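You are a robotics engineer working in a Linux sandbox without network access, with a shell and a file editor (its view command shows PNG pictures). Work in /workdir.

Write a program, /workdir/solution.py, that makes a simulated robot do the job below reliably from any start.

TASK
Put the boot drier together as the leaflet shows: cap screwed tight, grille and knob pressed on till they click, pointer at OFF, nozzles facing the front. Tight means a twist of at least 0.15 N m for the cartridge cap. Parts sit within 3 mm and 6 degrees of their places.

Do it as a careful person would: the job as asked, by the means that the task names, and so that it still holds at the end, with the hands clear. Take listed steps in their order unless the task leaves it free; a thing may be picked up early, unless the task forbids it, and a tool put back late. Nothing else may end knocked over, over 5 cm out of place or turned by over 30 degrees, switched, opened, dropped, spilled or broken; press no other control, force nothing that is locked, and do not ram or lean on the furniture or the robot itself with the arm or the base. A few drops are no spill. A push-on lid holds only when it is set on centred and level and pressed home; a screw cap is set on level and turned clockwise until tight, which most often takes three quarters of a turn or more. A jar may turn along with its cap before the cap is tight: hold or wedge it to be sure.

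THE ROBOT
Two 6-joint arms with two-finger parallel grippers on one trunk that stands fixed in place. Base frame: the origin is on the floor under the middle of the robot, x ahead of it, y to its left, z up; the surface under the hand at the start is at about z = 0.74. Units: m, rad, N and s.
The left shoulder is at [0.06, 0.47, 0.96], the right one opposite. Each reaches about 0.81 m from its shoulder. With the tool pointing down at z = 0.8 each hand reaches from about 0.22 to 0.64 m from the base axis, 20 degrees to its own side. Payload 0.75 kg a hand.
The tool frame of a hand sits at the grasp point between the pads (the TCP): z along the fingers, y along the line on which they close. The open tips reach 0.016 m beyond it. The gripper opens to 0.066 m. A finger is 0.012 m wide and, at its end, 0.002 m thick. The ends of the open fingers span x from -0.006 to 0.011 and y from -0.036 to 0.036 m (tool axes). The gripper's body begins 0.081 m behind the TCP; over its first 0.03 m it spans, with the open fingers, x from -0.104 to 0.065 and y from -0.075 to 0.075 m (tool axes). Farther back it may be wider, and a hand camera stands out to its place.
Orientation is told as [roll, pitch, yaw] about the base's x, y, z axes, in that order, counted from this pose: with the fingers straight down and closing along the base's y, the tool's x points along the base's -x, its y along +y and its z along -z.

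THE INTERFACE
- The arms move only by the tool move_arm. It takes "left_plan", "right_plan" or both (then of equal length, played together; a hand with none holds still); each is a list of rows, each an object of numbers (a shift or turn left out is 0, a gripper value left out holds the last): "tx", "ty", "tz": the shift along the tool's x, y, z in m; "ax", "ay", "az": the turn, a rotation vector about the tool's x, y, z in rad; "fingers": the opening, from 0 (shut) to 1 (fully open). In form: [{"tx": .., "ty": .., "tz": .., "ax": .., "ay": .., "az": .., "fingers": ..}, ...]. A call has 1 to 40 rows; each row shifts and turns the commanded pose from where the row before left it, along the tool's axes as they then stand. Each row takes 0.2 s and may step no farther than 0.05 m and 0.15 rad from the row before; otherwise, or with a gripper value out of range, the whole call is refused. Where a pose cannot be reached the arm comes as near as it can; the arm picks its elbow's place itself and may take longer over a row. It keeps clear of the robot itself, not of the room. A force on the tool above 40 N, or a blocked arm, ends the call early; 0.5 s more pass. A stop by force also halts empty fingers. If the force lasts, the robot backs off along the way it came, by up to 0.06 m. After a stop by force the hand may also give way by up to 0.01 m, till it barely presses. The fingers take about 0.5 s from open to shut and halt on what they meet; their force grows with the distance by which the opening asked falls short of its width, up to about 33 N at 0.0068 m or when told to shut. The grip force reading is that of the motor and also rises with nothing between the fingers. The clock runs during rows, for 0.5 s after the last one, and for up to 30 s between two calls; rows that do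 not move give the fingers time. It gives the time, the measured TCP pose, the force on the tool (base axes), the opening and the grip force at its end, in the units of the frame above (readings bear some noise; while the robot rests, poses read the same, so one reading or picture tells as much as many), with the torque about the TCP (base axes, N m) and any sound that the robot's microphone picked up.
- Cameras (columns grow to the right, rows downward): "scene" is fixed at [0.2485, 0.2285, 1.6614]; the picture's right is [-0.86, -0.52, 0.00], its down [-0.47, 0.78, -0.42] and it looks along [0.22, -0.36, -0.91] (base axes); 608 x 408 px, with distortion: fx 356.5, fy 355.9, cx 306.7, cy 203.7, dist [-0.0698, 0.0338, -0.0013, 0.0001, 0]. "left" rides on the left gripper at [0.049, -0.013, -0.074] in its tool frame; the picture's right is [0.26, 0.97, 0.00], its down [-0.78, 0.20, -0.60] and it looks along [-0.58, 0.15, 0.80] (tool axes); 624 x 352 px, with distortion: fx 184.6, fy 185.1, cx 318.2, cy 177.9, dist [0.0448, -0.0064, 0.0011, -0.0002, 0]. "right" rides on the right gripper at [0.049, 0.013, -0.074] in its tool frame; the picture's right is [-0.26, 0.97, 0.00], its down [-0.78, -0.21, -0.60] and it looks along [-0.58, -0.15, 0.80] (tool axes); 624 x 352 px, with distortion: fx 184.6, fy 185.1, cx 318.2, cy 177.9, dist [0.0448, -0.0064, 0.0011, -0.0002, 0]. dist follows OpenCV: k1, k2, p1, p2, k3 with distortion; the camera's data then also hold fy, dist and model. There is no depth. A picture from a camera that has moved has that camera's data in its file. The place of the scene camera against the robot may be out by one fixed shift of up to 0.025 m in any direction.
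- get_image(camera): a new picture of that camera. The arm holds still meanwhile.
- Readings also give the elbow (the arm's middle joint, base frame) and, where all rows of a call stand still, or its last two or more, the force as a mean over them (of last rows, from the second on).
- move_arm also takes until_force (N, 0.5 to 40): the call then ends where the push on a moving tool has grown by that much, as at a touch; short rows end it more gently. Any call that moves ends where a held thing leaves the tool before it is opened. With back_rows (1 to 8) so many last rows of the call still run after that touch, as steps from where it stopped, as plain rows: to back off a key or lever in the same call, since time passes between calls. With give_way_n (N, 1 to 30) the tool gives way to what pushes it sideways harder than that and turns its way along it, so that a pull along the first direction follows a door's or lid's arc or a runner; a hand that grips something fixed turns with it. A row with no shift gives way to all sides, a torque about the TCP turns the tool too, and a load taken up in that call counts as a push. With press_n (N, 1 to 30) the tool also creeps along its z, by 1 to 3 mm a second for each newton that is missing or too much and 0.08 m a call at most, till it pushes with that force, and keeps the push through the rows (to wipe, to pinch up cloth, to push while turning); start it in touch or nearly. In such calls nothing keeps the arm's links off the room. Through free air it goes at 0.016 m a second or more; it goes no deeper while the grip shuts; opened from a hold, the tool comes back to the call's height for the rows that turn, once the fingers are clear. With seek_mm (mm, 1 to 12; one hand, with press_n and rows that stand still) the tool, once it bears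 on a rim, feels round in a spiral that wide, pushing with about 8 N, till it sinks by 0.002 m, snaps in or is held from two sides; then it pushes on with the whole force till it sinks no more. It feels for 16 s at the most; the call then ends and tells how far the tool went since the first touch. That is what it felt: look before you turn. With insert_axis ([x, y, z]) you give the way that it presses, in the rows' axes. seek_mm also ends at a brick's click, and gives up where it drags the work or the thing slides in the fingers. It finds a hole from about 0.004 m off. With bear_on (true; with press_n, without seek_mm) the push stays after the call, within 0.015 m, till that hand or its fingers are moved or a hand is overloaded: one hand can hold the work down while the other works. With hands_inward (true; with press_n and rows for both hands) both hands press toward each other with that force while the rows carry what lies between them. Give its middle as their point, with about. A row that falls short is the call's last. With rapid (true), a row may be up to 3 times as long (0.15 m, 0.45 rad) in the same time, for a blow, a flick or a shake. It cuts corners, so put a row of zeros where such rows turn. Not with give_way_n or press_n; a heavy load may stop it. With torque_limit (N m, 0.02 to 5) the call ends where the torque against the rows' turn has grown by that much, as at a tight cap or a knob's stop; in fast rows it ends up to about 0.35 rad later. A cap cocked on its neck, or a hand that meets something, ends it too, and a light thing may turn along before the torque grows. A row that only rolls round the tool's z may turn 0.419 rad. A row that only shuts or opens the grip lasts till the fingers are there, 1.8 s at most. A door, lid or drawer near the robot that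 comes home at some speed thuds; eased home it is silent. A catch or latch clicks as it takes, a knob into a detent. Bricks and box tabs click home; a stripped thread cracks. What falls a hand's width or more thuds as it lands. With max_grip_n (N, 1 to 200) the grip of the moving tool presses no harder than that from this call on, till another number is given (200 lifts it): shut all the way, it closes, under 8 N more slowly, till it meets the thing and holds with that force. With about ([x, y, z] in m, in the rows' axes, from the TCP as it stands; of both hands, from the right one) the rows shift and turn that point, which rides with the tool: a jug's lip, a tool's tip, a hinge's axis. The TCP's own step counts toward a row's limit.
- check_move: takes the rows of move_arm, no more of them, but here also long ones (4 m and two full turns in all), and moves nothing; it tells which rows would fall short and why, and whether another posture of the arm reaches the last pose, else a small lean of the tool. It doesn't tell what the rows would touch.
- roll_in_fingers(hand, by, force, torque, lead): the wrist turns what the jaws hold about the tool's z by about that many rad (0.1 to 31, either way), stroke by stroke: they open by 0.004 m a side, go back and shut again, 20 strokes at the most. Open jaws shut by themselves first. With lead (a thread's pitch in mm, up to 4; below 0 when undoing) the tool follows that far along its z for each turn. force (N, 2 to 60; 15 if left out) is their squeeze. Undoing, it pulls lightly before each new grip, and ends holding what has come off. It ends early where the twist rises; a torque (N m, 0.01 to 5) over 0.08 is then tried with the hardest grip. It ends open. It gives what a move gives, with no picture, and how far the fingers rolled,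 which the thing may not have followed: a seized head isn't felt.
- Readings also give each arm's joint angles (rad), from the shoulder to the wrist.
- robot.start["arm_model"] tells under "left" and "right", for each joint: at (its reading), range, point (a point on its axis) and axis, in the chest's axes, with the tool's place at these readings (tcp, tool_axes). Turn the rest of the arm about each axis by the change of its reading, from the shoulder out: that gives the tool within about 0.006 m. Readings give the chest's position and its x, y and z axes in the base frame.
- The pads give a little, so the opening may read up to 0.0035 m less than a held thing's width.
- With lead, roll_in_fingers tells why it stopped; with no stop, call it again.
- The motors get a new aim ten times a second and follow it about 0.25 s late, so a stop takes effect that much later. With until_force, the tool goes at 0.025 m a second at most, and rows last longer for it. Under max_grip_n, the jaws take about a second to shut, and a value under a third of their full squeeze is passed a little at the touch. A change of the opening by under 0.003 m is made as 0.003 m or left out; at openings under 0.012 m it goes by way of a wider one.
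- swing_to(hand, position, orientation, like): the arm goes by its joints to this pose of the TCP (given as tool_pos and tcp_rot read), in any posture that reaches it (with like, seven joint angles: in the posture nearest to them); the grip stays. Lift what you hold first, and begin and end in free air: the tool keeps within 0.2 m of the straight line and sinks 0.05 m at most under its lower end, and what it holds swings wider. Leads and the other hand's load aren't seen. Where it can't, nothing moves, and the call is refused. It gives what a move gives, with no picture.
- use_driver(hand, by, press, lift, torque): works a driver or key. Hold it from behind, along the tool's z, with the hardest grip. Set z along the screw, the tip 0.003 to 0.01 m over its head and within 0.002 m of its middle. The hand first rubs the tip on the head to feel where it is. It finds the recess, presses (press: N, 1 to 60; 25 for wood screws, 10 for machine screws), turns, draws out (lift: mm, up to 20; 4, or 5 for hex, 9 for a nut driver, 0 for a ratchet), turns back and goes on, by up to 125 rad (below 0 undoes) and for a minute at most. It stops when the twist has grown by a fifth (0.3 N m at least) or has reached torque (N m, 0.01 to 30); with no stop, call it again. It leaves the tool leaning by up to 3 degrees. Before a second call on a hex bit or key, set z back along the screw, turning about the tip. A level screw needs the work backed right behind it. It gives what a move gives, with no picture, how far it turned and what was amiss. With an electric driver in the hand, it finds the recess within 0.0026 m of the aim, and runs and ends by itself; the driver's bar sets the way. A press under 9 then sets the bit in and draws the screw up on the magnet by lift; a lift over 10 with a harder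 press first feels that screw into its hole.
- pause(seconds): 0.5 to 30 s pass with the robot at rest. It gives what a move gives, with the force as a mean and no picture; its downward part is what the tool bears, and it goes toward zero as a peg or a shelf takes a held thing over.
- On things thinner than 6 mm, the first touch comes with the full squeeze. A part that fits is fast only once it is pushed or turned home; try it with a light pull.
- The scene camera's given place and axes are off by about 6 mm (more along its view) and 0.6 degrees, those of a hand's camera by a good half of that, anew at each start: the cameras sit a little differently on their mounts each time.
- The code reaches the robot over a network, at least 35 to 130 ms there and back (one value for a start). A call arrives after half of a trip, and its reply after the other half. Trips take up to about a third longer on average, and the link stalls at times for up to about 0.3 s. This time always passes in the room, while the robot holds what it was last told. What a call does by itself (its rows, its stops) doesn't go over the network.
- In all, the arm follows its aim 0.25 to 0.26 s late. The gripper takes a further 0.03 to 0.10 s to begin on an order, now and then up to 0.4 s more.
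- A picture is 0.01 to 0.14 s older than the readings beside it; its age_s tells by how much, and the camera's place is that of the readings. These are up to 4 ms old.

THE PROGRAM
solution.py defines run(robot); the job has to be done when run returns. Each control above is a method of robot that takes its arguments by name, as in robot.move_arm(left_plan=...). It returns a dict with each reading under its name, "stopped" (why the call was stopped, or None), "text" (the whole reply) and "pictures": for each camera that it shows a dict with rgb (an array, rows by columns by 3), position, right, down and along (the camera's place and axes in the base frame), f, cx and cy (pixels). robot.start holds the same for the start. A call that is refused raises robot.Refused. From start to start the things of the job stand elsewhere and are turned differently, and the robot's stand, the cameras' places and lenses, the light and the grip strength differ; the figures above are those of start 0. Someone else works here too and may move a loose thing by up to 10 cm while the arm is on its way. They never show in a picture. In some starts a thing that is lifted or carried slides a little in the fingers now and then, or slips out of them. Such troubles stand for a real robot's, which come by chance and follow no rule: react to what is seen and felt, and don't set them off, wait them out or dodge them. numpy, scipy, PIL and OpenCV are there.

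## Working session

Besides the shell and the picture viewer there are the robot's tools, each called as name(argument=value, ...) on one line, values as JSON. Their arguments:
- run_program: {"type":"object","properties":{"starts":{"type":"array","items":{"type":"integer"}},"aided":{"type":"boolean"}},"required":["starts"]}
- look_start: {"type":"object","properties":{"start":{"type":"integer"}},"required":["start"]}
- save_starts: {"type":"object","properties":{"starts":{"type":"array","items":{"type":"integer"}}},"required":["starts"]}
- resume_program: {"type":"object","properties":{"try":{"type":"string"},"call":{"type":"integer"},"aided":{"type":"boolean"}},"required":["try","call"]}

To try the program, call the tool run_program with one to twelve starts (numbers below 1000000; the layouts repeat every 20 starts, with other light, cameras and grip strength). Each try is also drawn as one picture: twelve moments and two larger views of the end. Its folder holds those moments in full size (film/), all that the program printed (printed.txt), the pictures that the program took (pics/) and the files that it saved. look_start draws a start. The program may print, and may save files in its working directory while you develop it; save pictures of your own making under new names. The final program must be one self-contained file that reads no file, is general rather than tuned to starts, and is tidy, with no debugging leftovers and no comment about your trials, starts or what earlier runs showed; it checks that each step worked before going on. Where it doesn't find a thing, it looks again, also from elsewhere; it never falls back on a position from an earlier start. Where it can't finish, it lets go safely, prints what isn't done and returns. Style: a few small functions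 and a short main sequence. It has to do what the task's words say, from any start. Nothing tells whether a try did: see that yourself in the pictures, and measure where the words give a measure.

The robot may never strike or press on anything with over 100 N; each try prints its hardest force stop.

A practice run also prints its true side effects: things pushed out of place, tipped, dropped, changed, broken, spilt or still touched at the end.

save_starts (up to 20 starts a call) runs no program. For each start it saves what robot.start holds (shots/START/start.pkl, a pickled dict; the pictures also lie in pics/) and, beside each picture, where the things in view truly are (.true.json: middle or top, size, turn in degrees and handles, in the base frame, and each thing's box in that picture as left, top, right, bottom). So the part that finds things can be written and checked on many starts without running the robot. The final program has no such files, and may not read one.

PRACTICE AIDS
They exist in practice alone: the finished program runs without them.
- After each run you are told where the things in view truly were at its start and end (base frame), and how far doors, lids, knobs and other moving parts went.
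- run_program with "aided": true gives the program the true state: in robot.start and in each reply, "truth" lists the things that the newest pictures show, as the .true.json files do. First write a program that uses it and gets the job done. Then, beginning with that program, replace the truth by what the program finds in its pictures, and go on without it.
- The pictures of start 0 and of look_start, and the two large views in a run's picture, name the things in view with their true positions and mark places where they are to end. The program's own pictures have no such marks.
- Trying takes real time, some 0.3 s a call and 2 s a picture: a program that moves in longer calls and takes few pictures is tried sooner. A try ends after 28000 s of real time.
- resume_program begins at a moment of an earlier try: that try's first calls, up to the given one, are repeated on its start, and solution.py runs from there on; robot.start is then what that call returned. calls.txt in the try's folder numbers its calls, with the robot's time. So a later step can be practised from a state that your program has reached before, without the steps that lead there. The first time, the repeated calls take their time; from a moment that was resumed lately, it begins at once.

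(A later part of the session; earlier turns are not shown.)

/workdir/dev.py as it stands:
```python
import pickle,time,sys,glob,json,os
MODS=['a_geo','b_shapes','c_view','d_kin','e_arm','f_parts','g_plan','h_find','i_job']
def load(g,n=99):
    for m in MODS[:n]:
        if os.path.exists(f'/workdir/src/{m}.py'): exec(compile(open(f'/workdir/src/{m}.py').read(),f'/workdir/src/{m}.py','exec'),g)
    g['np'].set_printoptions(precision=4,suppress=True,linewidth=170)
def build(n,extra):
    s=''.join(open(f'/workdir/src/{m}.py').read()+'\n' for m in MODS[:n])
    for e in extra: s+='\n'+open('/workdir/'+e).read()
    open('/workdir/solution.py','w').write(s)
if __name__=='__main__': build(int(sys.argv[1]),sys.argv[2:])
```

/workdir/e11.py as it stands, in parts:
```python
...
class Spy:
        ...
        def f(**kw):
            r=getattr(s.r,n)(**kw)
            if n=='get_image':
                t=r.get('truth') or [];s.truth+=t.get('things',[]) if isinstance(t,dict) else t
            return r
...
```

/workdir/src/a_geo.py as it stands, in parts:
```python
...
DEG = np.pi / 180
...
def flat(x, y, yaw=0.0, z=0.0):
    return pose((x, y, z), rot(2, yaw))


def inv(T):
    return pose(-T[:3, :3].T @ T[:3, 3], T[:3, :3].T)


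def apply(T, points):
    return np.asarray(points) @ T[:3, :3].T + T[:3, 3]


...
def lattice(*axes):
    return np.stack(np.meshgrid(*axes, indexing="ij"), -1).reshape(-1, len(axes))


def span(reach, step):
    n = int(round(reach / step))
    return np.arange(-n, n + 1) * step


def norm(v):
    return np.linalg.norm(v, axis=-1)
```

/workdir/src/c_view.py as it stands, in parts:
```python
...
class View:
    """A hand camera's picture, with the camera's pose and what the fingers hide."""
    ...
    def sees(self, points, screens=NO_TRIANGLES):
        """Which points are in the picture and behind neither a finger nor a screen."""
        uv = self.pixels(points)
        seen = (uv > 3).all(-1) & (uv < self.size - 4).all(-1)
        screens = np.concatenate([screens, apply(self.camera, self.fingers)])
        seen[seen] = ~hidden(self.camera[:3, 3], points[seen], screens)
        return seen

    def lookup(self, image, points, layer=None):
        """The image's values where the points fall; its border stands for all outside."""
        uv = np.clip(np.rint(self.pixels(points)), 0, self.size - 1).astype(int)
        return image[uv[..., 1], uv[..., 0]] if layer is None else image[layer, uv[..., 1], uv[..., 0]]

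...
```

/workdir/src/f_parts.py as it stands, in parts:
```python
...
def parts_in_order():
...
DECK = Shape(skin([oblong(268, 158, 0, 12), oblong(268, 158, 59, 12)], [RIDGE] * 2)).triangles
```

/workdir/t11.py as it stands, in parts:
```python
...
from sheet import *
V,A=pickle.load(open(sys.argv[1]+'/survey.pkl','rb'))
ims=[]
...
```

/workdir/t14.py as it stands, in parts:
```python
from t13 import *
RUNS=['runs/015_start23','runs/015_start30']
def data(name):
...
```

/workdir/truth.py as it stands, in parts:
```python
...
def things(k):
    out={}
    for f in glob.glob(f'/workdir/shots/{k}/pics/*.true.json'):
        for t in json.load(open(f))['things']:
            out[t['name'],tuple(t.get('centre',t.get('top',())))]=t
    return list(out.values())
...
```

View /workdir/v/a.png

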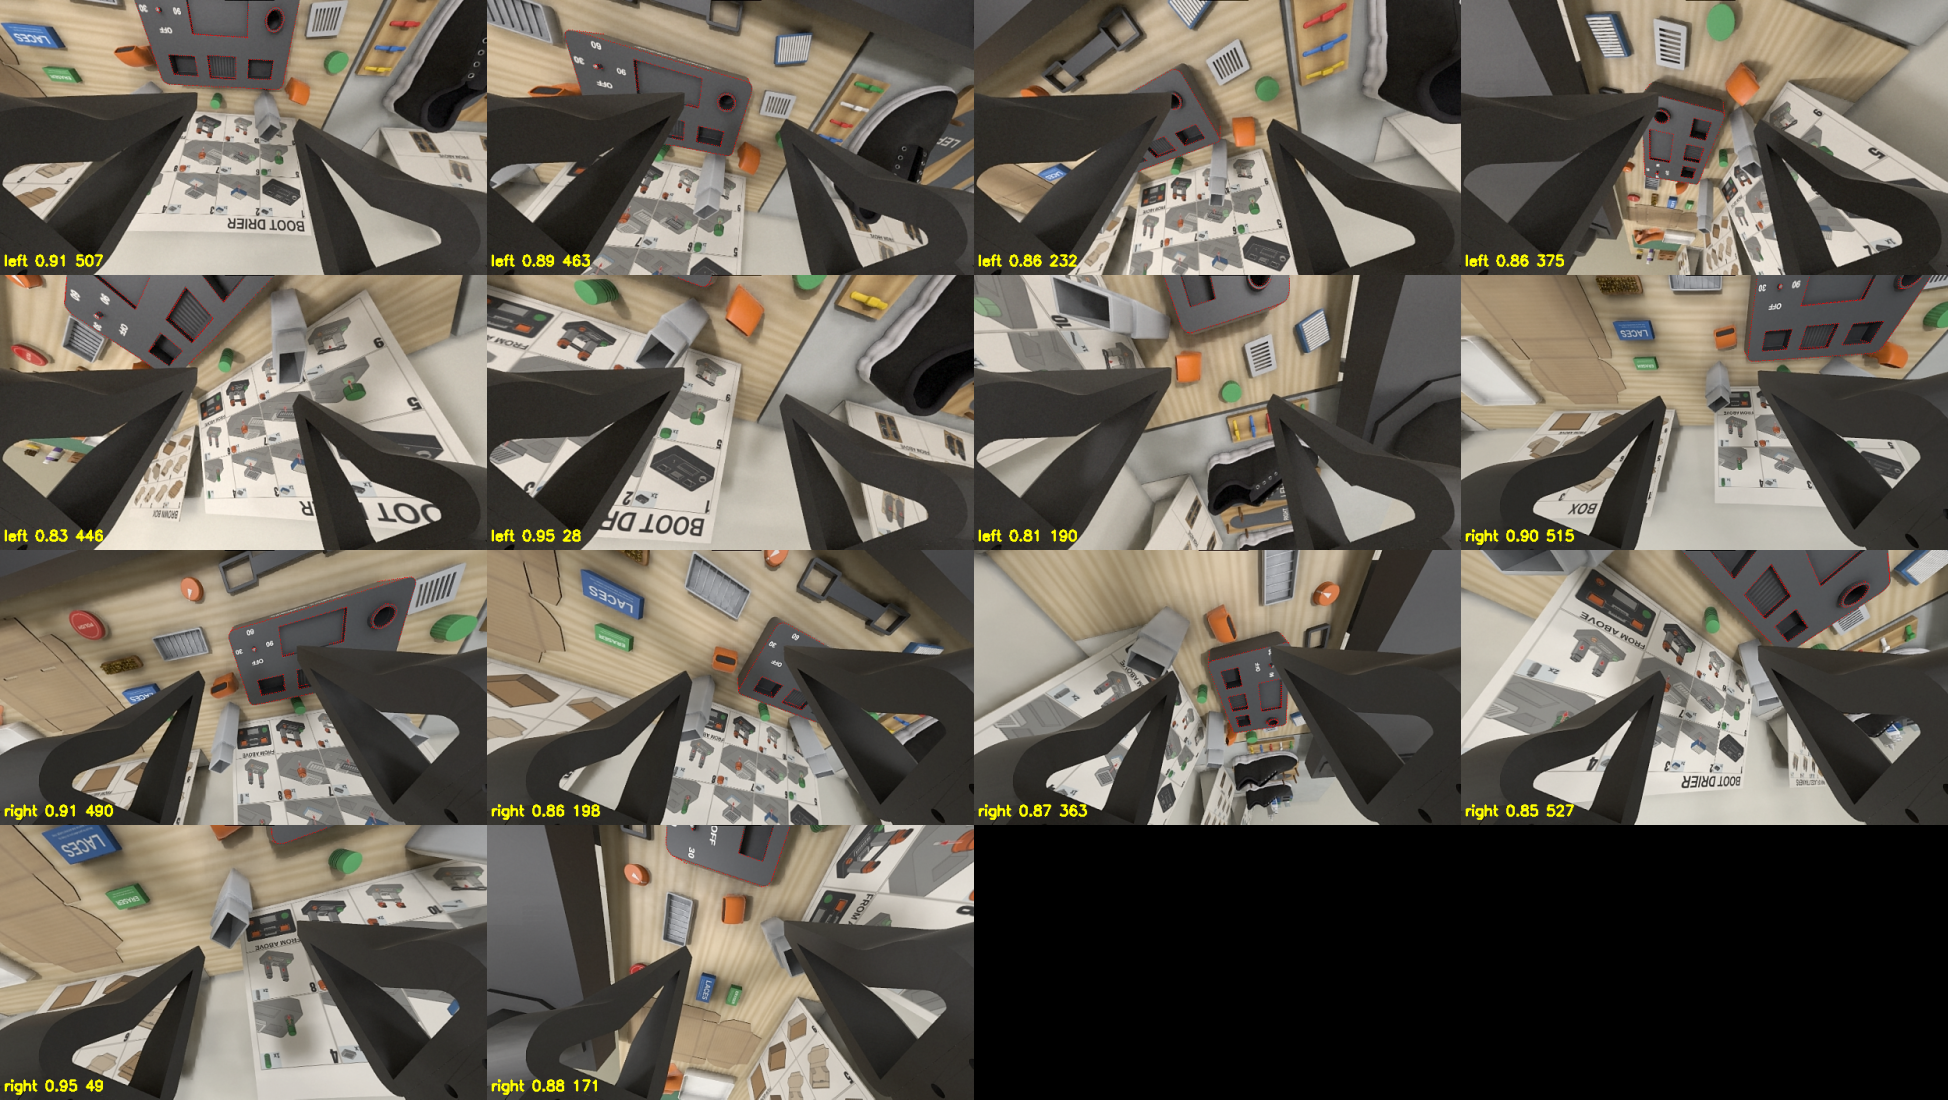

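```bash
cd /workdir && cat e8.py && python3 dev.py 8 e8.py
```

```text
import pickle,time
def run(robot):
    np.set_printoptions(precision=1,suppress=True,linewidth=170)
    arms=[Arm(robot,h) for h in('left','right')];V=[]
    for a in arms:park(a)
    for a in arms:
        t=time.process_time();vs=tour(a);park(a);V+=[(a.hand,v.picture,v.camera,v.fingers) for v in vs]
        e=np.array([untwist(a.tool(q)@a.eye@inv(C)) for q,C,w in a.sightings])*([1000]*3+[57.3]*3)
        print(a.hand,len(e),np.abs(e).max(0),'%.0fs'%(time.process_time()-t))
    for a in arms:a.robot=None;a.reply=None
    pickle.dump((V,[a.__dict__ for a in arms]),open('survey.pkl','wb'))
```

run_program(starts=[40,41,42,43,44,45,46,47,48,49], aided=true)

```text
start 40: the program ran to its end; ended at 63 s after 32 calls; force stops 0; side effects: none; picture: runs/016_start40/film.png
truly, at the start (base frame, m): boot drier base middle [0.446, -0.02, 0.775], turned -89.0 degrees; pleated air filter middle [0.321, 0.188, 0.75], turned -82.0 degrees; scent cartridge middle [0.594, 0.187, 0.765], turned -43.0 degrees; drip catcher middle [0.43, -0.224, 0.749], turned -165.0 degrees; air duct middle [0.399, 0.251, 0.819], turned -130.0 degrees; shoe nozzle middle [0.507, 0.172, 0.774], turned -148.0 degrees; air duct middle [0.556, -0.335, 0.819], turned -178.0 degrees; shoe nozzle middle [0.519, -0.211, 0.774], turned -92.0 degrees; duct brace middle [0.587, -0.105, 0.747], turned -94.0 degrees; filter grille middle [0.418, 0.17, 0.747], turned -90.0 degrees; cartridge cap middle [0.578, 0.133, 0.753], turned -90.0 degrees; timer knob middle [0.338, -0.263, 0.75], turned -142.0 degrees; green lace strap middle [0.345, 0.337, 0.757], turned -90.0 degrees; white lace strap middle [0.385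, 0.337, 0.757], turned -90.0 degrees; red lace strap middle [0.425, 0.337, 0.757], turned -90.0 degrees; blue lace strap middle [0.465, 0.337, 0.757], turned -90.0 degrees
truly, at the end (base frame, m): boot drier base middle [0.446, -0.02, 0.775], turned -89.0 degrees; pleated air filter middle [0.321, 0.188, 0.75], turned -82.0 degrees; scent cartridge middle [0.594, 0.187, 0.765], turned -43.0 degrees; drip catcher middle [0.43, -0.224, 0.749], turned -165.0 degrees; air duct middle [0.399, 0.251, 0.819], turned -130.0 degrees; shoe nozzle middle [0.507, 0.172, 0.774], turned -148.0 degrees; air duct middle [0.556, -0.335, 0.819], turned -178.0 degrees; shoe nozzle middle [0.519, -0.211, 0.774], turned -92.0 degrees; duct brace middle [0.587, -0.105, 0.747], turned -94.0 degrees; filter grille middle [0.418, 0.17, 0.747], turned -90.0 degrees; cartridge cap middle [0.578, 0.133, 0.753], turned -90.0 degrees; timer knob middle [0.338, -0.263, 0.75], turned -142.0 degrees; tongue of the washed left trainer middle [0.462, 0.452, 0.828], turned to -0.0 degrees (shut 0.0, open 50.0); green lace strap middle [0.345, 0.337, 0.757], turned -90.0 degrees; red polish tin middle [0.335, -0.415, 0.748], turned -90.0 degrees; white lace strap middle [0.385, 0.337, 0.757], turned -90.0 degrees
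truly, parts that move: tongue of the washed left trainer turns from 0 (shut) to 50 (open) degrees: -0 at the start, -0 to -0 on the way, -0 at the end; brown box left side turns from 90 (shut) to 0 (open) degrees: 0 at the start, 0 to 0 on the way, 0 at the end
left 6 [0.6 4.3 3.5 5.1 0.8 0.3] 6s
right 6 [0.9 1.8 1.2 1.8 0.9 0.2] 6s

start 41: the program ran to its end; ended at 63 s after 32 calls; force stops 0; side effects: none; picture: runs/016_start41/film.png
truly, at the start (base frame, m): boot drier base middle [0.37, 0.054, 0.775], turned -89.0 degrees; pleated air filter middle [0.234, 0.344, 0.75], turned 92.0 degrees; scent cartridge middle [0.544, 0.34, 0.765], turned -81.0 degrees; drip catcher middle [0.331, -0.175, 0.749], turned 108.0 degrees; air duct middle [0.337, 0.347, 0.819], turned -177.0 degrees; shoe nozzle middle [0.394, 0.246, 0.774], turned 135.0 degrees; air duct middle [0.508, -0.201, 0.819], turned -139.0 degrees; shoe nozzle middle [0.414, -0.163, 0.774], turned -84.0 degrees; duct brace middle [0.237, 0.164, 0.747], turned -87.0 degrees; filter grille middle [0.309, 0.254, 0.747], turned -76.0 degrees; cartridge cap middle [0.446, 0.335, 0.753], turned 159.0 degrees; timer knob middle [0.219, -0.152, 0.75], turned -174.0 degrees; leaflet middle [0.59, 0.089, 0.88], turned -85.0 degrees; red polish tin middle [0.235, -0.315, 0.748], turned -90.0 degrees; suede brush middle [0.318, -0.315, 0.749], turned -90.0 degrees; red lace strap middle [0.325, 0.437, 0.757], turned -90.0 degrees
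truly, at the end (base frame, m): boot drier base middle [0.37, 0.054, 0.775], turned -89.0 degrees; pleated air filter middle [0.234, 0.344, 0.75], turned 92.0 degrees; scent cartridge middle [0.544, 0.34, 0.765], turned -81.0 degrees; drip catcher middle [0.331, -0.175, 0.749], turned 108.0 degrees; air duct middle [0.337, 0.347, 0.819], turned -177.0 degrees; shoe nozzle middle [0.394, 0.246, 0.774], turned 135.0 degrees; air duct middle [0.508, -0.201, 0.819], turned -139.0 degrees; shoe nozzle middle [0.414, -0.163, 0.774], turned -84.0 degrees; duct brace middle [0.237, 0.164, 0.747], turned -87.0 degrees; filter grille middle [0.309, 0.254, 0.747], turned -76.0 degrees; cartridge cap middle [0.446, 0.335, 0.753], turned 159.0 degrees; timer knob middle [0.219, -0.152, 0.75], turned -174.0 degrees; tongue of the washed left trainer middle [0.362, 0.552, 0.828], turned to -0.0 degrees (shut 0.0, open 50.0); green lace strap middle [0.245, 0.437, 0.757], turned -90.0 degrees; white lace strap middle [0.285, 0.437, 0.757], turned -90.0 degrees; red lace strap middle [0.325, 0.437, 0.757], turned -90.0 degrees
truly, parts that move: tongue of the washed left trainer turns from 0 (shut) to 50 (open) degrees: -0 at the start, -0 to -0 on the way, -0 at the end; brown box left front ear turns from 90 (shut) to 0 (open) degrees: -0 at the start, -0 to -0 on the way, -0 at the end; brown box left side turns from 90 (shut) to 0 (open) degrees: 0 at the start, 0 to 0 on the way, 0 at the end
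left 6 [0.6 1.6 2.4 0.7 0.4 0.5] 6s
right 6 [0.9 2.9 1.7 3.3 0.4 0.2] 6s

start 42: the program ran to its end; ended at 64 s after 32 calls; force stops 0; side effects: none; picture: runs/016_start42/film.png
truly, at the start (base frame, m): boot drier base middle [0.362, -0.018, 0.775], turned -90.0 degrees; pleated air filter middle [0.501, 0.029, 0.75], turned -121.0 degrees; scent cartridge middle [0.489, 0.247, 0.765], turned 166.0 degrees; drip catcher middle [0.318, -0.225, 0.749], turned -92.0 degrees; air duct middle [0.509, 0.148, 0.819], turned -87.0 degrees; shoe nozzle middle [0.428, 0.176, 0.774], turned -116.0 degrees; air duct middle [0.478, -0.326, 0.819], turned 53.0 degrees; shoe nozzle middle [0.394, -0.248, 0.774], turned -75.0 degrees; duct brace middle [0.235, 0.035, 0.747], turned -93.0 degrees; filter grille middle [0.325, 0.205, 0.747], turned -99.0 degrees; cartridge cap middle [0.4, 0.243, 0.753], turned -90.0 degrees; timer knob middle [0.203, -0.23, 0.75], turned 74.0 degrees; spare laces middle [0.395, -0.415, 0.748], turned -90.0 degrees; leaflet middle [0.634, -0.035, 0.88], turned -90.0 degrees; suede eraser middle [0.472, -0.415, 0.748], turned -90.0 degrees; suede brush middle [0.318, -0.415, 0.749], turned -90.0 degrees
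truly, at the end (base frame, m): boot drier base middle [0.362, -0.018, 0.775], turned -90.0 degrees; pleated air filter middle [0.501, 0.029, 0.75], turned -121.0 degrees; scent cartridge middle [0.489, 0.247, 0.765], turned 166.0 degrees; drip catcher middle [0.318, -0.225, 0.749], turned -92.0 degrees; air duct middle [0.509, 0.148, 0.819], turned -87.0 degrees; shoe nozzle middle [0.428, 0.176, 0.774], turned -116.0 degrees; air duct middle [0.478, -0.326, 0.819], turned 53.0 degrees; shoe nozzle middle [0.394, -0.248, 0.774], turned -75.0 degrees; duct brace middle [0.235, 0.035, 0.747], turned -93.0 degrees; filter grille middle [0.325, 0.205, 0.747], turned -99.0 degrees; cartridge cap middle [0.4, 0.243, 0.753], turned -90.0 degrees; timer knob middle [0.203, -0.23, 0.75], turned 74.0 degrees; tongue of the washed left trainer middle [0.362, 0.452, 0.828], turned to -0.0 degrees (shut 0.0, open 50.0); red polish tin middle [0.235, -0.415, 0.748], turned -90.0 degrees; green lace strap middle [0.245, 0.337, 0.757], turned -90.0 degrees; white lace strap middle [0.285, 0.337, 0.757], turned -90.0 degrees
truly, parts that move: tongue of the washed left trainer turns from 0 (shut) to 50 (open) degrees: -0 at the start, -0 to -0 on the way, -0 at the end
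left 6 [0.7 2.4 3.6 3.1 1.1 0.2] 6s
right 6 [2.5 3.7 2.2 4.4 2.5 0.2] 5s

start 43: the program ran to its end; ended at 62 s after 32 calls; force stops 0; side effects: none; picture: runs/016_start43/film.png
truly, at the start (base frame, m): boot drier base middle [0.428, 0.002, 0.775], turned -90.0 degrees; pleated air filter middle [0.259, 0.228, 0.75], turned -76.0 degrees; scent cartridge middle [0.258, 0.311, 0.765], turned 112.0 degrees; drip catcher middle [0.367, -0.223, 0.749], turned -84.0 degrees; air duct middle [0.561, 0.059, 0.819], turned 94.0 degrees; shoe nozzle middle [0.513, 0.197, 0.774], turned -104.0 degrees; air duct middle [0.553, -0.045, 0.819], turned 15.0 degrees; shoe nozzle middle [0.448, -0.201, 0.774], turned 70.0 degrees; duct brace middle [0.293, 0.028, 0.747], turned -96.0 degrees; filter grille middle [0.357, 0.196, 0.747], turned -103.0 degrees; cartridge cap middle [0.393, 0.279, 0.753], turned -100.0 degrees; timer knob middle [0.267, -0.201, 0.75], turned -153.0 degrees; white lace strap middle [0.335, 0.387, 0.757], turned -90.0 degrees; red lace strap middle [0.375, 0.387, 0.757], turned -90.0 degrees; green lace strap middle [0.295, 0.387, 0.757], turned -90.0 degrees; blue lace strap middle [0.415, 0.387, 0.757], turned -90.0 degrees
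truly, at the end (base frame, m): boot drier base middle [0.428, 0.002, 0.775], turned -90.0 degrees; pleated air filter middle [0.259, 0.228, 0.75], turned -76.0 degrees; scent cartridge middle [0.258, 0.311, 0.765], turned 112.0 degrees; drip catcher middle [0.367, -0.223, 0.749], turned -84.0 degrees; air duct middle [0.561, 0.059, 0.819], turned 94.0 degrees; shoe nozzle middle [0.513, 0.197, 0.774], turned -104.0 degrees; air duct middle [0.553, -0.045, 0.819], turned 15.0 degrees; shoe nozzle middle [0.448, -0.201, 0.774], turned 70.0 degrees; duct brace middle [0.293, 0.028, 0.747], turned -96.0 degrees; filter grille middle [0.357, 0.196, 0.747], turned -103.0 degrees; cartridge cap middle [0.393, 0.279, 0.753], turned -100.0 degrees; timer knob middle [0.267, -0.201, 0.75], turned -153.0 degrees; tongue of the washed left trainer middle [0.412, 0.502, 0.828], turned to -0.0 degrees (shut 0.0, open 50.0); green lace strap middle [0.295, 0.387, 0.757], turned -90.0 degrees; white lace strap middle [0.335, 0.387, 0.757], turned -90.0 degrees; red polish tin middle [0.285, -0.365, 0.748], turned -90.0 degrees
truly, parts that move: tongue of the washed left trainer turns from 0 (shut) to 50 (open) degrees: -0 at the start, -0 to -0 on the way, -0 at the end; brown box left side turns from 90 (shut) to 0 (open) degrees: 0 at the start, 0 to 0 on the way, 0 at the end; brown box left back ear turns from 90 (shut) to 0 (open) degrees: 0 at the start, 0 to 0 on the way, 0 at the end; brown box left front ear turns from 90 (shut) to 0 (open) degrees: -0 at the start, -0 to -0 on the way, -0 at the end
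left 6 [1.3 2.8 4.2 3.6 1.1 0.6] 6s
right 6 [2.1 2.  3.  0.7 1.1 0.4] 6s

start 44: the program ran to its end; ended at 64 s after 32 calls; force stops 0; side effects: none; picture: runs/016_start44/film.png
truly, at the start (base frame, m): boot drier base middle [0.415, 0.015, 0.775], turned -90.0 degrees; pleated air filter middle [0.552, 0.066, 0.75], turned 164.0 degrees; scent cartridge middle [0.289, 0.215, 0.765], turned -141.0 degrees; drip catcher middle [0.37, -0.237, 0.749], turned -71.0 degrees; air duct middle [0.55, 0.242, 0.819], turned -83.0 degrees; shoe nozzle middle [0.473, 0.215, 0.774], turned 166.0 degrees; air duct middle [0.518, -0.25, 0.819], turned 171.0 degrees; shoe nozzle middle [0.525, -0.167, 0.774], turned 148.0 degrees; duct brace middle [0.264, 0.034, 0.747], turned -86.0 degrees; filter grille middle [0.37, 0.253, 0.747], turned -100.0 degrees; cartridge cap middle [0.458, 0.295, 0.753], turned -92.0 degrees; timer knob middle [0.269, -0.192, 0.75], turned -173.0 degrees; red polish tin middle [0.285, -0.365, 0.748], turned -90.0 degrees; suede brush middle [0.368, -0.365, 0.749], turned -90.0 degrees; spare laces middle [0.445, -0.365, 0.748], turned -90.0 degrees; white lace strap middle [0.335, 0.387, 0.757], turned -90.0 degrees
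truly, at the end (base frame, m): boot drier base middle [0.415, 0.015, 0.775], turned -90.0 degrees; pleated air filter middle [0.552, 0.066, 0.75], turned 164.0 degrees; scent cartridge middle [0.289, 0.215, 0.765], turned -141.0 degrees; drip catcher middle [0.37, -0.237, 0.749], turned -71.0 degrees; air duct middle [0.55, 0.242, 0.819], turned -83.0 degrees; shoe nozzle middle [0.473, 0.215, 0.774], turned 166.0 degrees; air duct middle [0.518, -0.25, 0.819], turned 171.0 degrees; shoe nozzle middle [0.525, -0.167, 0.774], turned 148.0 degrees; duct brace middle [0.264, 0.034, 0.747], turned -86.0 degrees; filter grille middle [0.37, 0.253, 0.747], turned -100.0 degrees; cartridge cap middle [0.458, 0.295, 0.753], turned -92.0 degrees; timer knob middle [0.269, -0.192, 0.75], turned -173.0 degrees; tongue of the washed left trainer middle [0.412, 0.502, 0.828], turned to -0.0 degrees (shut 0.0, open 50.0); green lace strap middle [0.295, 0.387, 0.757], turned -90.0 degrees; white lace strap middle [0.335, 0.387, 0.757], turned -90.0 degrees; red polish tin middle [0.285, -0.365, 0.748], turned -90.0 degrees
truly, parts that move: tongue of the washed left trainer turns from 0 (shut) to 50 (open) degrees: -0 at the start, -0 to -0 on the way, -0 at the end
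left 6 [1.5 3.3 3.1 4.3 1.  0.6] 5s
right 6 [2.1 2.7 1.5 3.4 2.1 0.2] 5s

start 45: the program ran to its end; ended at 61 s after 32 calls; force stops 0; side effects: none; picture: runs/016_start45/film.png
truly, at the start (base frame, m): boot drier base middle [0.412, -0.001, 0.775], turned -87.0 degrees; pleated air filter middle [0.295, 0.223, 0.75], turned -82.0 degrees; scent cartridge middle [0.229, 0.195, 0.765], turned 17.0 degrees; drip catcher middle [0.364, -0.234, 0.749], turned -90.0 degrees; air duct middle [0.557, -0.121, 0.819], turned -175.0 degrees; shoe nozzle middle [0.45, 0.216, 0.774], turned -85.0 degrees; air duct middle [0.548, 0.106, 0.819], turned 97.0 degrees; shoe nozzle middle [0.443, -0.196, 0.774], turned -67.0 degrees; duct brace middle [0.277, 0.041, 0.747], turned -94.0 degrees; filter grille middle [0.375, 0.231, 0.747], turned -83.0 degrees; cartridge cap middle [0.465, 0.29, 0.753], turned -81.0 degrees; timer knob middle [0.292, -0.211, 0.75], turned -157.0 degrees; white lace strap middle [0.335, 0.387, 0.757], turned -90.0 degrees; green lace strap middle [0.295, 0.387, 0.757], turned -90.0 degrees; red lace strap middle [0.375, 0.387, 0.757], turned -90.0 degrees; blue lace strap middle [0.415, 0.387, 0.757], turned -90.0 degrees
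truly, at the end (base frame, m): boot drier base middle [0.412, -0.001, 0.775], turned -87.0 degrees; pleated air filter middle [0.295, 0.223, 0.75], turned -82.0 degrees; scent cartridge middle [0.229, 0.195, 0.765], turned 17.0 degrees; drip catcher middle [0.364, -0.234, 0.749], turned -90.0 degrees; air duct middle [0.557, -0.121, 0.819], turned -175.0 degrees; shoe nozzle middle [0.45, 0.216, 0.774], turned -85.0 degrees; air duct middle [0.548, 0.106, 0.819], turned 97.0 degrees; shoe nozzle middle [0.443, -0.196, 0.774], turned -67.0 degrees; duct brace middle [0.277, 0.041, 0.747], turned -94.0 degrees; filter grille middle [0.375, 0.231, 0.747], turned -83.0 degrees; cartridge cap middle [0.465, 0.29, 0.753], turned -81.0 degrees; timer knob middle [0.292, -0.211, 0.75], turned -157.0 degrees; tongue of the washed left trainer middle [0.412, 0.502, 0.828], turned to -0.0 degrees (shut 0.0, open 50.0); red polish tin middle [0.285, -0.365, 0.748], turned -90.0 degrees; red lace strap middle [0.375, 0.387, 0.757], turned -90.0 degrees; brown box left front ear middle [0.31, -0.467, 0.741], turned to -0.0 degrees (shut 90.0, open 0.0)
truly, parts that move: tongue of the washed left trainer turns from 0 (shut) to 50 (open) degrees: -0 at the start, -0 to -0 on the way, -0 at the end; brown box left front ear turns from 90 (shut) to 0 (open) degrees: -0 at the start, -0 to -0 on the way, -0 at the end
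left 6 [1.  1.  1.2 0.4 0.3 0.2] 5s
right 6 [1.7 0.4 5.  1.4 1.9 0.4] 5s

start 46: the program ran to its end; ended at 62 s after 32 calls; force stops 0; side effects: none; picture: runs/016_start46/film.png
truly, at the start (base frame, m): boot drier base middle [0.368, 0.021, 0.775], turned -88.0 degrees; pleated air filter middle [0.214, 0.171, 0.75], turned -77.0 degrees; scent cartridge middle [0.504, 0.062, 0.765], turned 41.0 degrees; drip catcher middle [0.339, -0.225, 0.749], turned -89.0 degrees; air duct middle [0.303, 0.299, 0.819], turned 75.0 degrees; shoe nozzle middle [0.466, 0.21, 0.774], turned 174.0 degrees; air duct middle [0.507, -0.099, 0.819], turned 77.0 degrees; shoe nozzle middle [0.425, -0.199, 0.774], turned 53.0 degrees; duct brace middle [0.214, -0.007, 0.747], turned -95.0 degrees; filter grille middle [0.325, 0.211, 0.747], turned -175.0 degrees; cartridge cap middle [0.379, 0.289, 0.753], turned 11.0 degrees; timer knob middle [0.264, -0.157, 0.75], turned 84.0 degrees; suede brush middle [0.318, -0.365, 0.749], turned -90.0 degrees; spare laces middle [0.395, -0.365, 0.748], turned -90.0 degrees; red polish tin middle [0.235, -0.365, 0.748], turned -90.0 degrees; leaflet middle [0.634, 0.015, 0.88], turned -90.0 degrees
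truly, at the end (base frame, m): boot drier base middle [0.368, 0.021, 0.775], turned -88.0 degrees; pleated air filter middle [0.214, 0.171, 0.75], turned -77.0 degrees; scent cartridge middle [0.504, 0.062, 0.765], turned 41.0 degrees; drip catcher middle [0.339, -0.225, 0.749], turned -89.0 degrees; air duct middle [0.303, 0.299, 0.819], turned 75.0 degrees; shoe nozzle middle [0.466, 0.21, 0.774], turned 174.0 degrees; air duct middle [0.507, -0.099, 0.819], turned 77.0 degrees; shoe nozzle middle [0.425, -0.199, 0.774], turned 53.0 degrees; duct brace middle [0.214, -0.007, 0.747], turned -95.0 degrees; filter grille middle [0.325, 0.211, 0.747], turned -175.0 degrees; cartridge cap middle [0.379, 0.289, 0.753], turned 11.0 degrees; timer knob middle [0.264, -0.157, 0.75], turned 84.0 degrees; tongue of the washed left trainer middle [0.362, 0.502, 0.828], turned to -0.0 degrees (shut 0.0, open 50.0); green lace strap middle [0.245, 0.387, 0.757], turned -90.0 degrees; white lace strap middle [0.285, 0.387, 0.757], turned -90.0 degrees; red lace strap middle [0.325, 0.387, 0.757], turned -90.0 degrees
truly, parts that move: tongue of the washed left trainer turns from 0 (shut) to 50 (open) degrees: -0 at the start, -0 to -0 on the way, -0 at the end
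left 6 [0.6 0.8 1.3 0.6 0.3 0.2] 5s
right 6 [0.7 2.4 2.5 3.  0.4 0.2] 5s

start 47: the program ran to its end; ended at 64 s after 32 calls; force stops 0; side effects: none; picture: runs/016_start47/film.png
truly, at the start (base frame, m): boot drier base middle [0.464, -0.069, 0.775], turned -91.0 degrees; pleated air filter middle [0.32, 0.122, 0.75], turned -87.0 degrees; scent cartridge middle [0.558, 0.134, 0.765], turned 87.0 degrees; drip catcher middle [0.408, -0.304, 0.749], turned -97.0 degrees; air duct middle [0.601, 0.04, 0.819], turned 72.0 degrees; shoe nozzle middle [0.497, 0.113, 0.774], turned -111.0 degrees; air duct middle [0.589, -0.344, 0.819], turned 115.0 degrees; shoe nozzle middle [0.497, -0.312, 0.774], turned -56.0 degrees; duct brace middle [0.313, -0.115, 0.747], turned -82.0 degrees; filter grille middle [0.405, 0.137, 0.747], turned -106.0 degrees; cartridge cap middle [0.488, 0.188, 0.753], turned -77.0 degrees; timer knob middle [0.324, -0.289, 0.75], turned -137.0 degrees; green lace strap middle [0.345, 0.287, 0.757], turned -90.0 degrees; white lace strap middle [0.385, 0.287, 0.757], turned -90.0 degrees; red lace strap middle [0.425, 0.287, 0.757], turned -90.0 degrees; blue lace strap middle [0.465, 0.287, 0.757], turned -90.0 degrees
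truly, at the end (base frame, m): boot drier base middle [0.464, -0.069, 0.775], turned -91.0 degrees; pleated air filter middle [0.32, 0.122, 0.75], turned -87.0 degrees; scent cartridge middle [0.558, 0.134, 0.765], turned 87.0 degrees; drip catcher middle [0.408, -0.304, 0.749], turned -97.0 degrees; air duct middle [0.601, 0.04, 0.819], turned 72.0 degrees; shoe nozzle middle [0.497, 0.113, 0.774], turned -111.0 degrees; air duct middle [0.589, -0.344, 0.819], turned 115.0 degrees; shoe nozzle middle [0.497, -0.312, 0.774], turned -56.0 degrees; duct brace middle [0.313, -0.115, 0.747], turned -82.0 degrees; filter grille middle [0.405, 0.137, 0.747], turned -106.0 degrees; cartridge cap middle [0.488, 0.188, 0.753], turned -77.0 degrees; timer knob middle [0.324, -0.289, 0.75], turned -137.0 degrees; tongue of the washed left trainer middle [0.462, 0.402, 0.828], turned to -0.0 degrees (shut 0.0, open 50.0); red polish tin middle [0.335, -0.465, 0.748], turned -90.0 degrees; green lace strap middle [0.345, 0.287, 0.757], turned -90.0 degrees; white lace strap middle [0.385, 0.287, 0.757], turned -90.0 degrees
truly, parts that move: tongue of the washed left trainer turns from 0 (shut) to 50 (open) degrees: -0 at the start, -0 to -0 on the way, -0 at the end
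left 7 [4.4 1.6 4.4 1.5 2.7 0.7] 6s
right 6 [1.1 2.1 0.7 2.4 1.1 0.2] 6s

start 48: the program ran to its end; ended at 61 s after 32 calls; force stops 0; side effects: none; picture: runs/016_start48/film.png
truly, at the start (base frame, m): boot drier base middle [0.365, -0.035, 0.775], turned -90.0 degrees; pleated air filter middle [0.209, 0.204, 0.75], turned -101.0 degrees; scent cartridge middle [0.545, 0.235, 0.765], turned 107.0 degrees; drip catcher middle [0.322, -0.239, 0.749], turned 130.0 degrees; air duct middle [0.503, -0.08, 0.819], turned 164.0 degrees; shoe nozzle middle [0.466, 0.153, 0.774], turned 92.0 degrees; air duct middle [0.495, -0.206, 0.819], turned -166.0 degrees; shoe nozzle middle [0.421, -0.256, 0.774], turned -22.0 degrees; duct brace middle [0.206, -0.059, 0.747], turned -91.0 degrees; filter grille middle [0.325, 0.194, 0.747], turned -90.0 degrees; cartridge cap middle [0.409, 0.235, 0.753], turned -76.0 degrees; timer knob middle [0.203, -0.258, 0.75], turned -133.0 degrees; white lace strap middle [0.285, 0.337, 0.757], turned -90.0 degrees; green lace strap middle [0.245, 0.337, 0.757], turned -90.0 degrees; red lace strap middle [0.325, 0.337, 0.757], turned -90.0 degrees; suede brush middle [0.318, -0.415, 0.749], turned -90.0 degrees
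truly, at the end (base frame, m): boot drier base middle [0.365, -0.035, 0.775], turned -90.0 degrees; pleated air filter middle [0.209, 0.204, 0.75], turned -101.0 degrees; scent cartridge middle [0.545, 0.235, 0.765], turned 107.0 degrees; drip catcher middle [0.322, -0.239, 0.749], turned 130.0 degrees; air duct middle [0.503, -0.08, 0.819], turned 164.0 degrees; shoe nozzle middle [0.466, 0.153, 0.774], turned 92.0 degrees; air duct middle [0.495, -0.206, 0.819], turned -166.0 degrees; shoe nozzle middle [0.421, -0.256, 0.774], turned -22.0 degrees; duct brace middle [0.206, -0.059, 0.747], turned -91.0 degrees; filter grille middle [0.325, 0.194, 0.747], turned -90.0 degrees; cartridge cap middle [0.409, 0.235, 0.753], turned -76.0 degrees; timer knob middle [0.203, -0.258, 0.75], turned -133.0 degrees; tongue of the washed left trainer middle [0.362, 0.452, 0.828], turned to -0.0 degrees (shut 0.0, open 50.0); green lace strap middle [0.245, 0.337, 0.757], turned -90.0 degrees; white lace strap middle [0.285, 0.337, 0.757], turned -90.0 degrees; red polish tin middle [0.235, -0.415, 0.748], turned -90.0 degrees
truly, parts that move: tongue of the washed left trainer turns from 0 (shut) to 50 (open) degrees: -0 at the start, -0 to -0 on the way, -0 at the end
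left 6 [1.2 0.9 3.  0.2 0.9 0.6] 5s
right 6 [0.9 2.2 2.  1.3 1.1 0.3] 5s

start 49: the program ran to its end; ended at 63 s after 32 calls; force stops 0; side effects: none; picture: runs/016_start49/film.png
truly, at the start (base frame, m): boot drier base middle [0.462, 0.07, 0.775], turned -91.0 degrees; pleated air filter middle [0.336, 0.29, 0.75], turned -90.0 degrees; scent cartridge middle [0.588, 0.16, 0.765], turned -48.0 degrees; drip catcher middle [0.4, -0.22, 0.749], turned -16.0 degrees; air duct middle [0.596, 0.028, 0.819], turned 120.0 degrees; shoe nozzle middle [0.511, 0.272, 0.774], turned -130.0 degrees; air duct middle [0.562, -0.243, 0.819], turned -3.0 degrees; shoe nozzle middle [0.516, -0.115, 0.774], turned -51.0 degrees; duct brace middle [0.326, 0.04, 0.747], turned -84.0 degrees; filter grille middle [0.404, 0.279, 0.747], turned -96.0 degrees; cartridge cap middle [0.5, 0.343, 0.753], turned -90.0 degrees; timer knob middle [0.431, -0.127, 0.75], turned -43.0 degrees; suede brush middle [0.418, -0.315, 0.749], turned -90.0 degrees; red polish tin middle [0.335, -0.315, 0.748], turned -90.0 degrees; spare laces middle [0.495, -0.315, 0.748], turned -90.0 degrees; suede eraser middle [0.572, -0.315, 0.748], turned -90.0 degrees
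truly, at the end (base frame, m): boot drier base middle [0.462, 0.07, 0.775], turned -91.0 degrees; pleated air filter middle [0.336, 0.29, 0.75], turned -90.0 degrees; scent cartridge middle [0.588, 0.16, 0.765], turned -48.0 degrees; drip catcher middle [0.4, -0.22, 0.749], turned -16.0 degrees; air duct middle [0.596, 0.028, 0.819], turned 120.0 degrees; shoe nozzle middle [0.511, 0.272, 0.774], turned -130.0 degrees; air duct middle [0.562, -0.243, 0.819], turned -3.0 degrees; shoe nozzle middle [0.516, -0.115, 0.774], turned -51.0 degrees; duct brace middle [0.326, 0.04, 0.747], turned -84.0 degrees; filter grille middle [0.404, 0.279, 0.747], turned -96.0 degrees; cartridge cap middle [0.5, 0.343, 0.753], turned -90.0 degrees; timer knob middle [0.431, -0.127, 0.75], turned -43.0 degrees; green lace strap middle [0.345, 0.437, 0.757], turned -90.0 degrees; tongue of the washed left trainer middle [0.462, 0.552, 0.828], turned to -0.0 degrees (shut 0.0, open 50.0); white lace strap middle [0.385, 0.437, 0.757], turned -90.0 degrees; brown box left front ear middle [0.36, -0.417, 0.741], turned to -0.0 degrees (shut 90.0, open 0.0)
truly, parts that move: tongue of the washed left trainer turns from 0 (shut) to 50 (open) degrees: -0 at the start, -0 to -0 on the way, -0 at the end; brown box left front ear turns from 90 (shut) to 0 (open) degrees: -0 at the start, -0 to -0 on the way, -0 at the end; brown box inner wall turns from 90 (shut) to 0 (open) degrees: 0 at the start, 0 to 0 on the way, 0 at the end
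left 6 [1.  1.8 3.5 2.9 1.1 0.1] 6s
right 7 [2.6 1.6 3.5 1.4 1.  0.4] 6s
```

```bash
cd /workdir && cat > sv.py <<'EOF'
from dev import *; load(globals(),8)
import truth as TR
KEY={'filter':'pleated air filter','grille':'filter grille','cartridge':'scent cartridge','cap':'cartridge cap','drip catcher':'drip catcher','knob':'timer knob','air duct':'air duct','brace':'duct brace','shoe nozzle':'shoe nozzle'}
RUNS=sorted(os.path.dirname(f) for f in glob.glob('runs/*/survey.pkl'))
EXTRA={}
for r in ('runs/011_start32','runs/015_start23','runs/015_start30'):EXTRA[int(r.split('start')[1])%20]=pickle.load(open(r+'/survey.pkl','rb'))[1]
def survey(r):
    V,A=pickle.load(open(r+'/survey.pkl','rb'));k=int(r.split('start')[1])%20
    T=TR.things(k);b=[t for t in T if t['name']=='boot drier base'][0];B=flat(*b['centre'][:2],b['yaw']*DEG)
    true={}
    for t in T:true.setdefault(t['name'],[]).append(inv(B)@flat(*t['centre'][:2],t['yaw']*DEG)@flat(0,0.0033*(t['name']=='shoe nozzle')))
    return [View(p,C,F) for h,p,C,F in V],true,B
if __name__=='__main__':
    SH={p.name:p.shape for p in parts_in_order()};S={}
    for r in RUNS:
        V,true,B=survey(r)
        for hand in (V[:7],V[7:]):
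            W=[]
            for v in hand:
                P=lattice(span(.31,.01),span(.15,.01),[0]);P=P[v.sees(P,DECK)];W.append(np.median(np.log(v.lookup(v.rgb,P)+4),0))
            W=np.array(W);f=lambda c:np.stack([c[...,0]-c[...,1],c[...,1]-c[...,2],c.mean(-1)],-1)
            S.setdefault('wood',[]).append(f(np.median(W,0)));S.setdefault('woodsd',[]).append(f(W).std(0))
            for n,k in KEY.items():
                for T in true.get(k,[]):
                    tri=SH[n].triangles;a=norm(np.cross(tri[:,1]-tri[:,0],tri[:,2]-tri[:,0]));i=np.random.choice(len(a),80,p=a/a.sum());P=(tri[i]*np.random.dirichlet([1]*3,80)[...,None]).sum(1)
                    if n!='brace':P[:,:2]*=0.8
                    P=apply(T,P)
                    for v,w in zip(hand,W):
                        Q=P[v.sees(P,DECK)];S.setdefault(n,[]).extend(f(np.log(v.lookup(v.rgb,Q)+4)-np.median(W,0)))
    for n,x in S.items():print('%-13s'%n,np.percentile(np.array(x),[10,25,50,75,90],0).T.round(2).tolist())
EOF
python3 sv.py
```

```text
wood          [[0.1, 0.11, 0.14, 0.15, 0.2], [0.15, 0.18, 0.21, 0.23, 0.26], [4.79, 4.88, 4.92, 4.97, 5.05]]
woodsd        [[0.01, 0.01, 0.01, 0.02, 0.03], [0.01, 0.01, 0.02, 0.02, 0.03], [0.03, 0.05, 0.07, 0.08, 0.09]]
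filter        [[-0.33, -0.14, -0.12, -0.11, -0.1], [-0.46, -0.24, -0.21, -0.2, -0.18], [-0.49, 0.02, 0.25, 0.39, 0.47]]
grille        [[-0.15, -0.13, -0.12, -0.11, -0.09], [-0.26, -0.25, -0.23, -0.21, -0.19], [-0.58, -0.22, 0.13, 0.24, 0.3]]
cartridge     [[-0.76, -0.72, -0.64, -0.53, -0.4], [0.2, 0.26, 0.3, 0.34, 0.38], [-1.23, -0.98, -0.69, -0.34, -0.24]]
cap           [[-0.78, -0.75, -0.71, -0.64, -0.52], [0.24, 0.28, 0.31, 0.34, 0.39], [-0.89, -0.65, -0.37, -0.29, -0.23]]
drip catcher  [[-0.15, -0.14, -0.13, -0.12, -0.1], [-0.28, -0.26, -0.24, -0.23, -0.21], [-0.69, -0.37, -0.1, 0.06, 0.17]]
knob          [[0.3, 0.41, 0.5, 0.59, 0.64], [0.04, 0.16, 0.36, 0.53, 0.64], [-1.01, -0.76, -0.22, 0.01, 0.15]]
air duct      [[-0.14, -0.13, -0.12, -0.1, -0.08], [-0.26, -0.24, -0.22, -0.19, -0.16], [-0.54, -0.27, -0.07, 0.1, 0.19]]
brace         [[-0.14, -0.12, -0.09, -0.04, 0.0], [-0.26, -0.24, -0.19, -0.1, -0.02], [-1.5, -1.06, -0.78, -0.56, -0.39]]
shoe nozzle   [[0.41, 0.52, 0.59, 0.62, 0.65], [0.22, 0.41, 0.59, 0.7, 0.79], [-1.08, -0.75, -0.54, -0.4, -0.28]]
```

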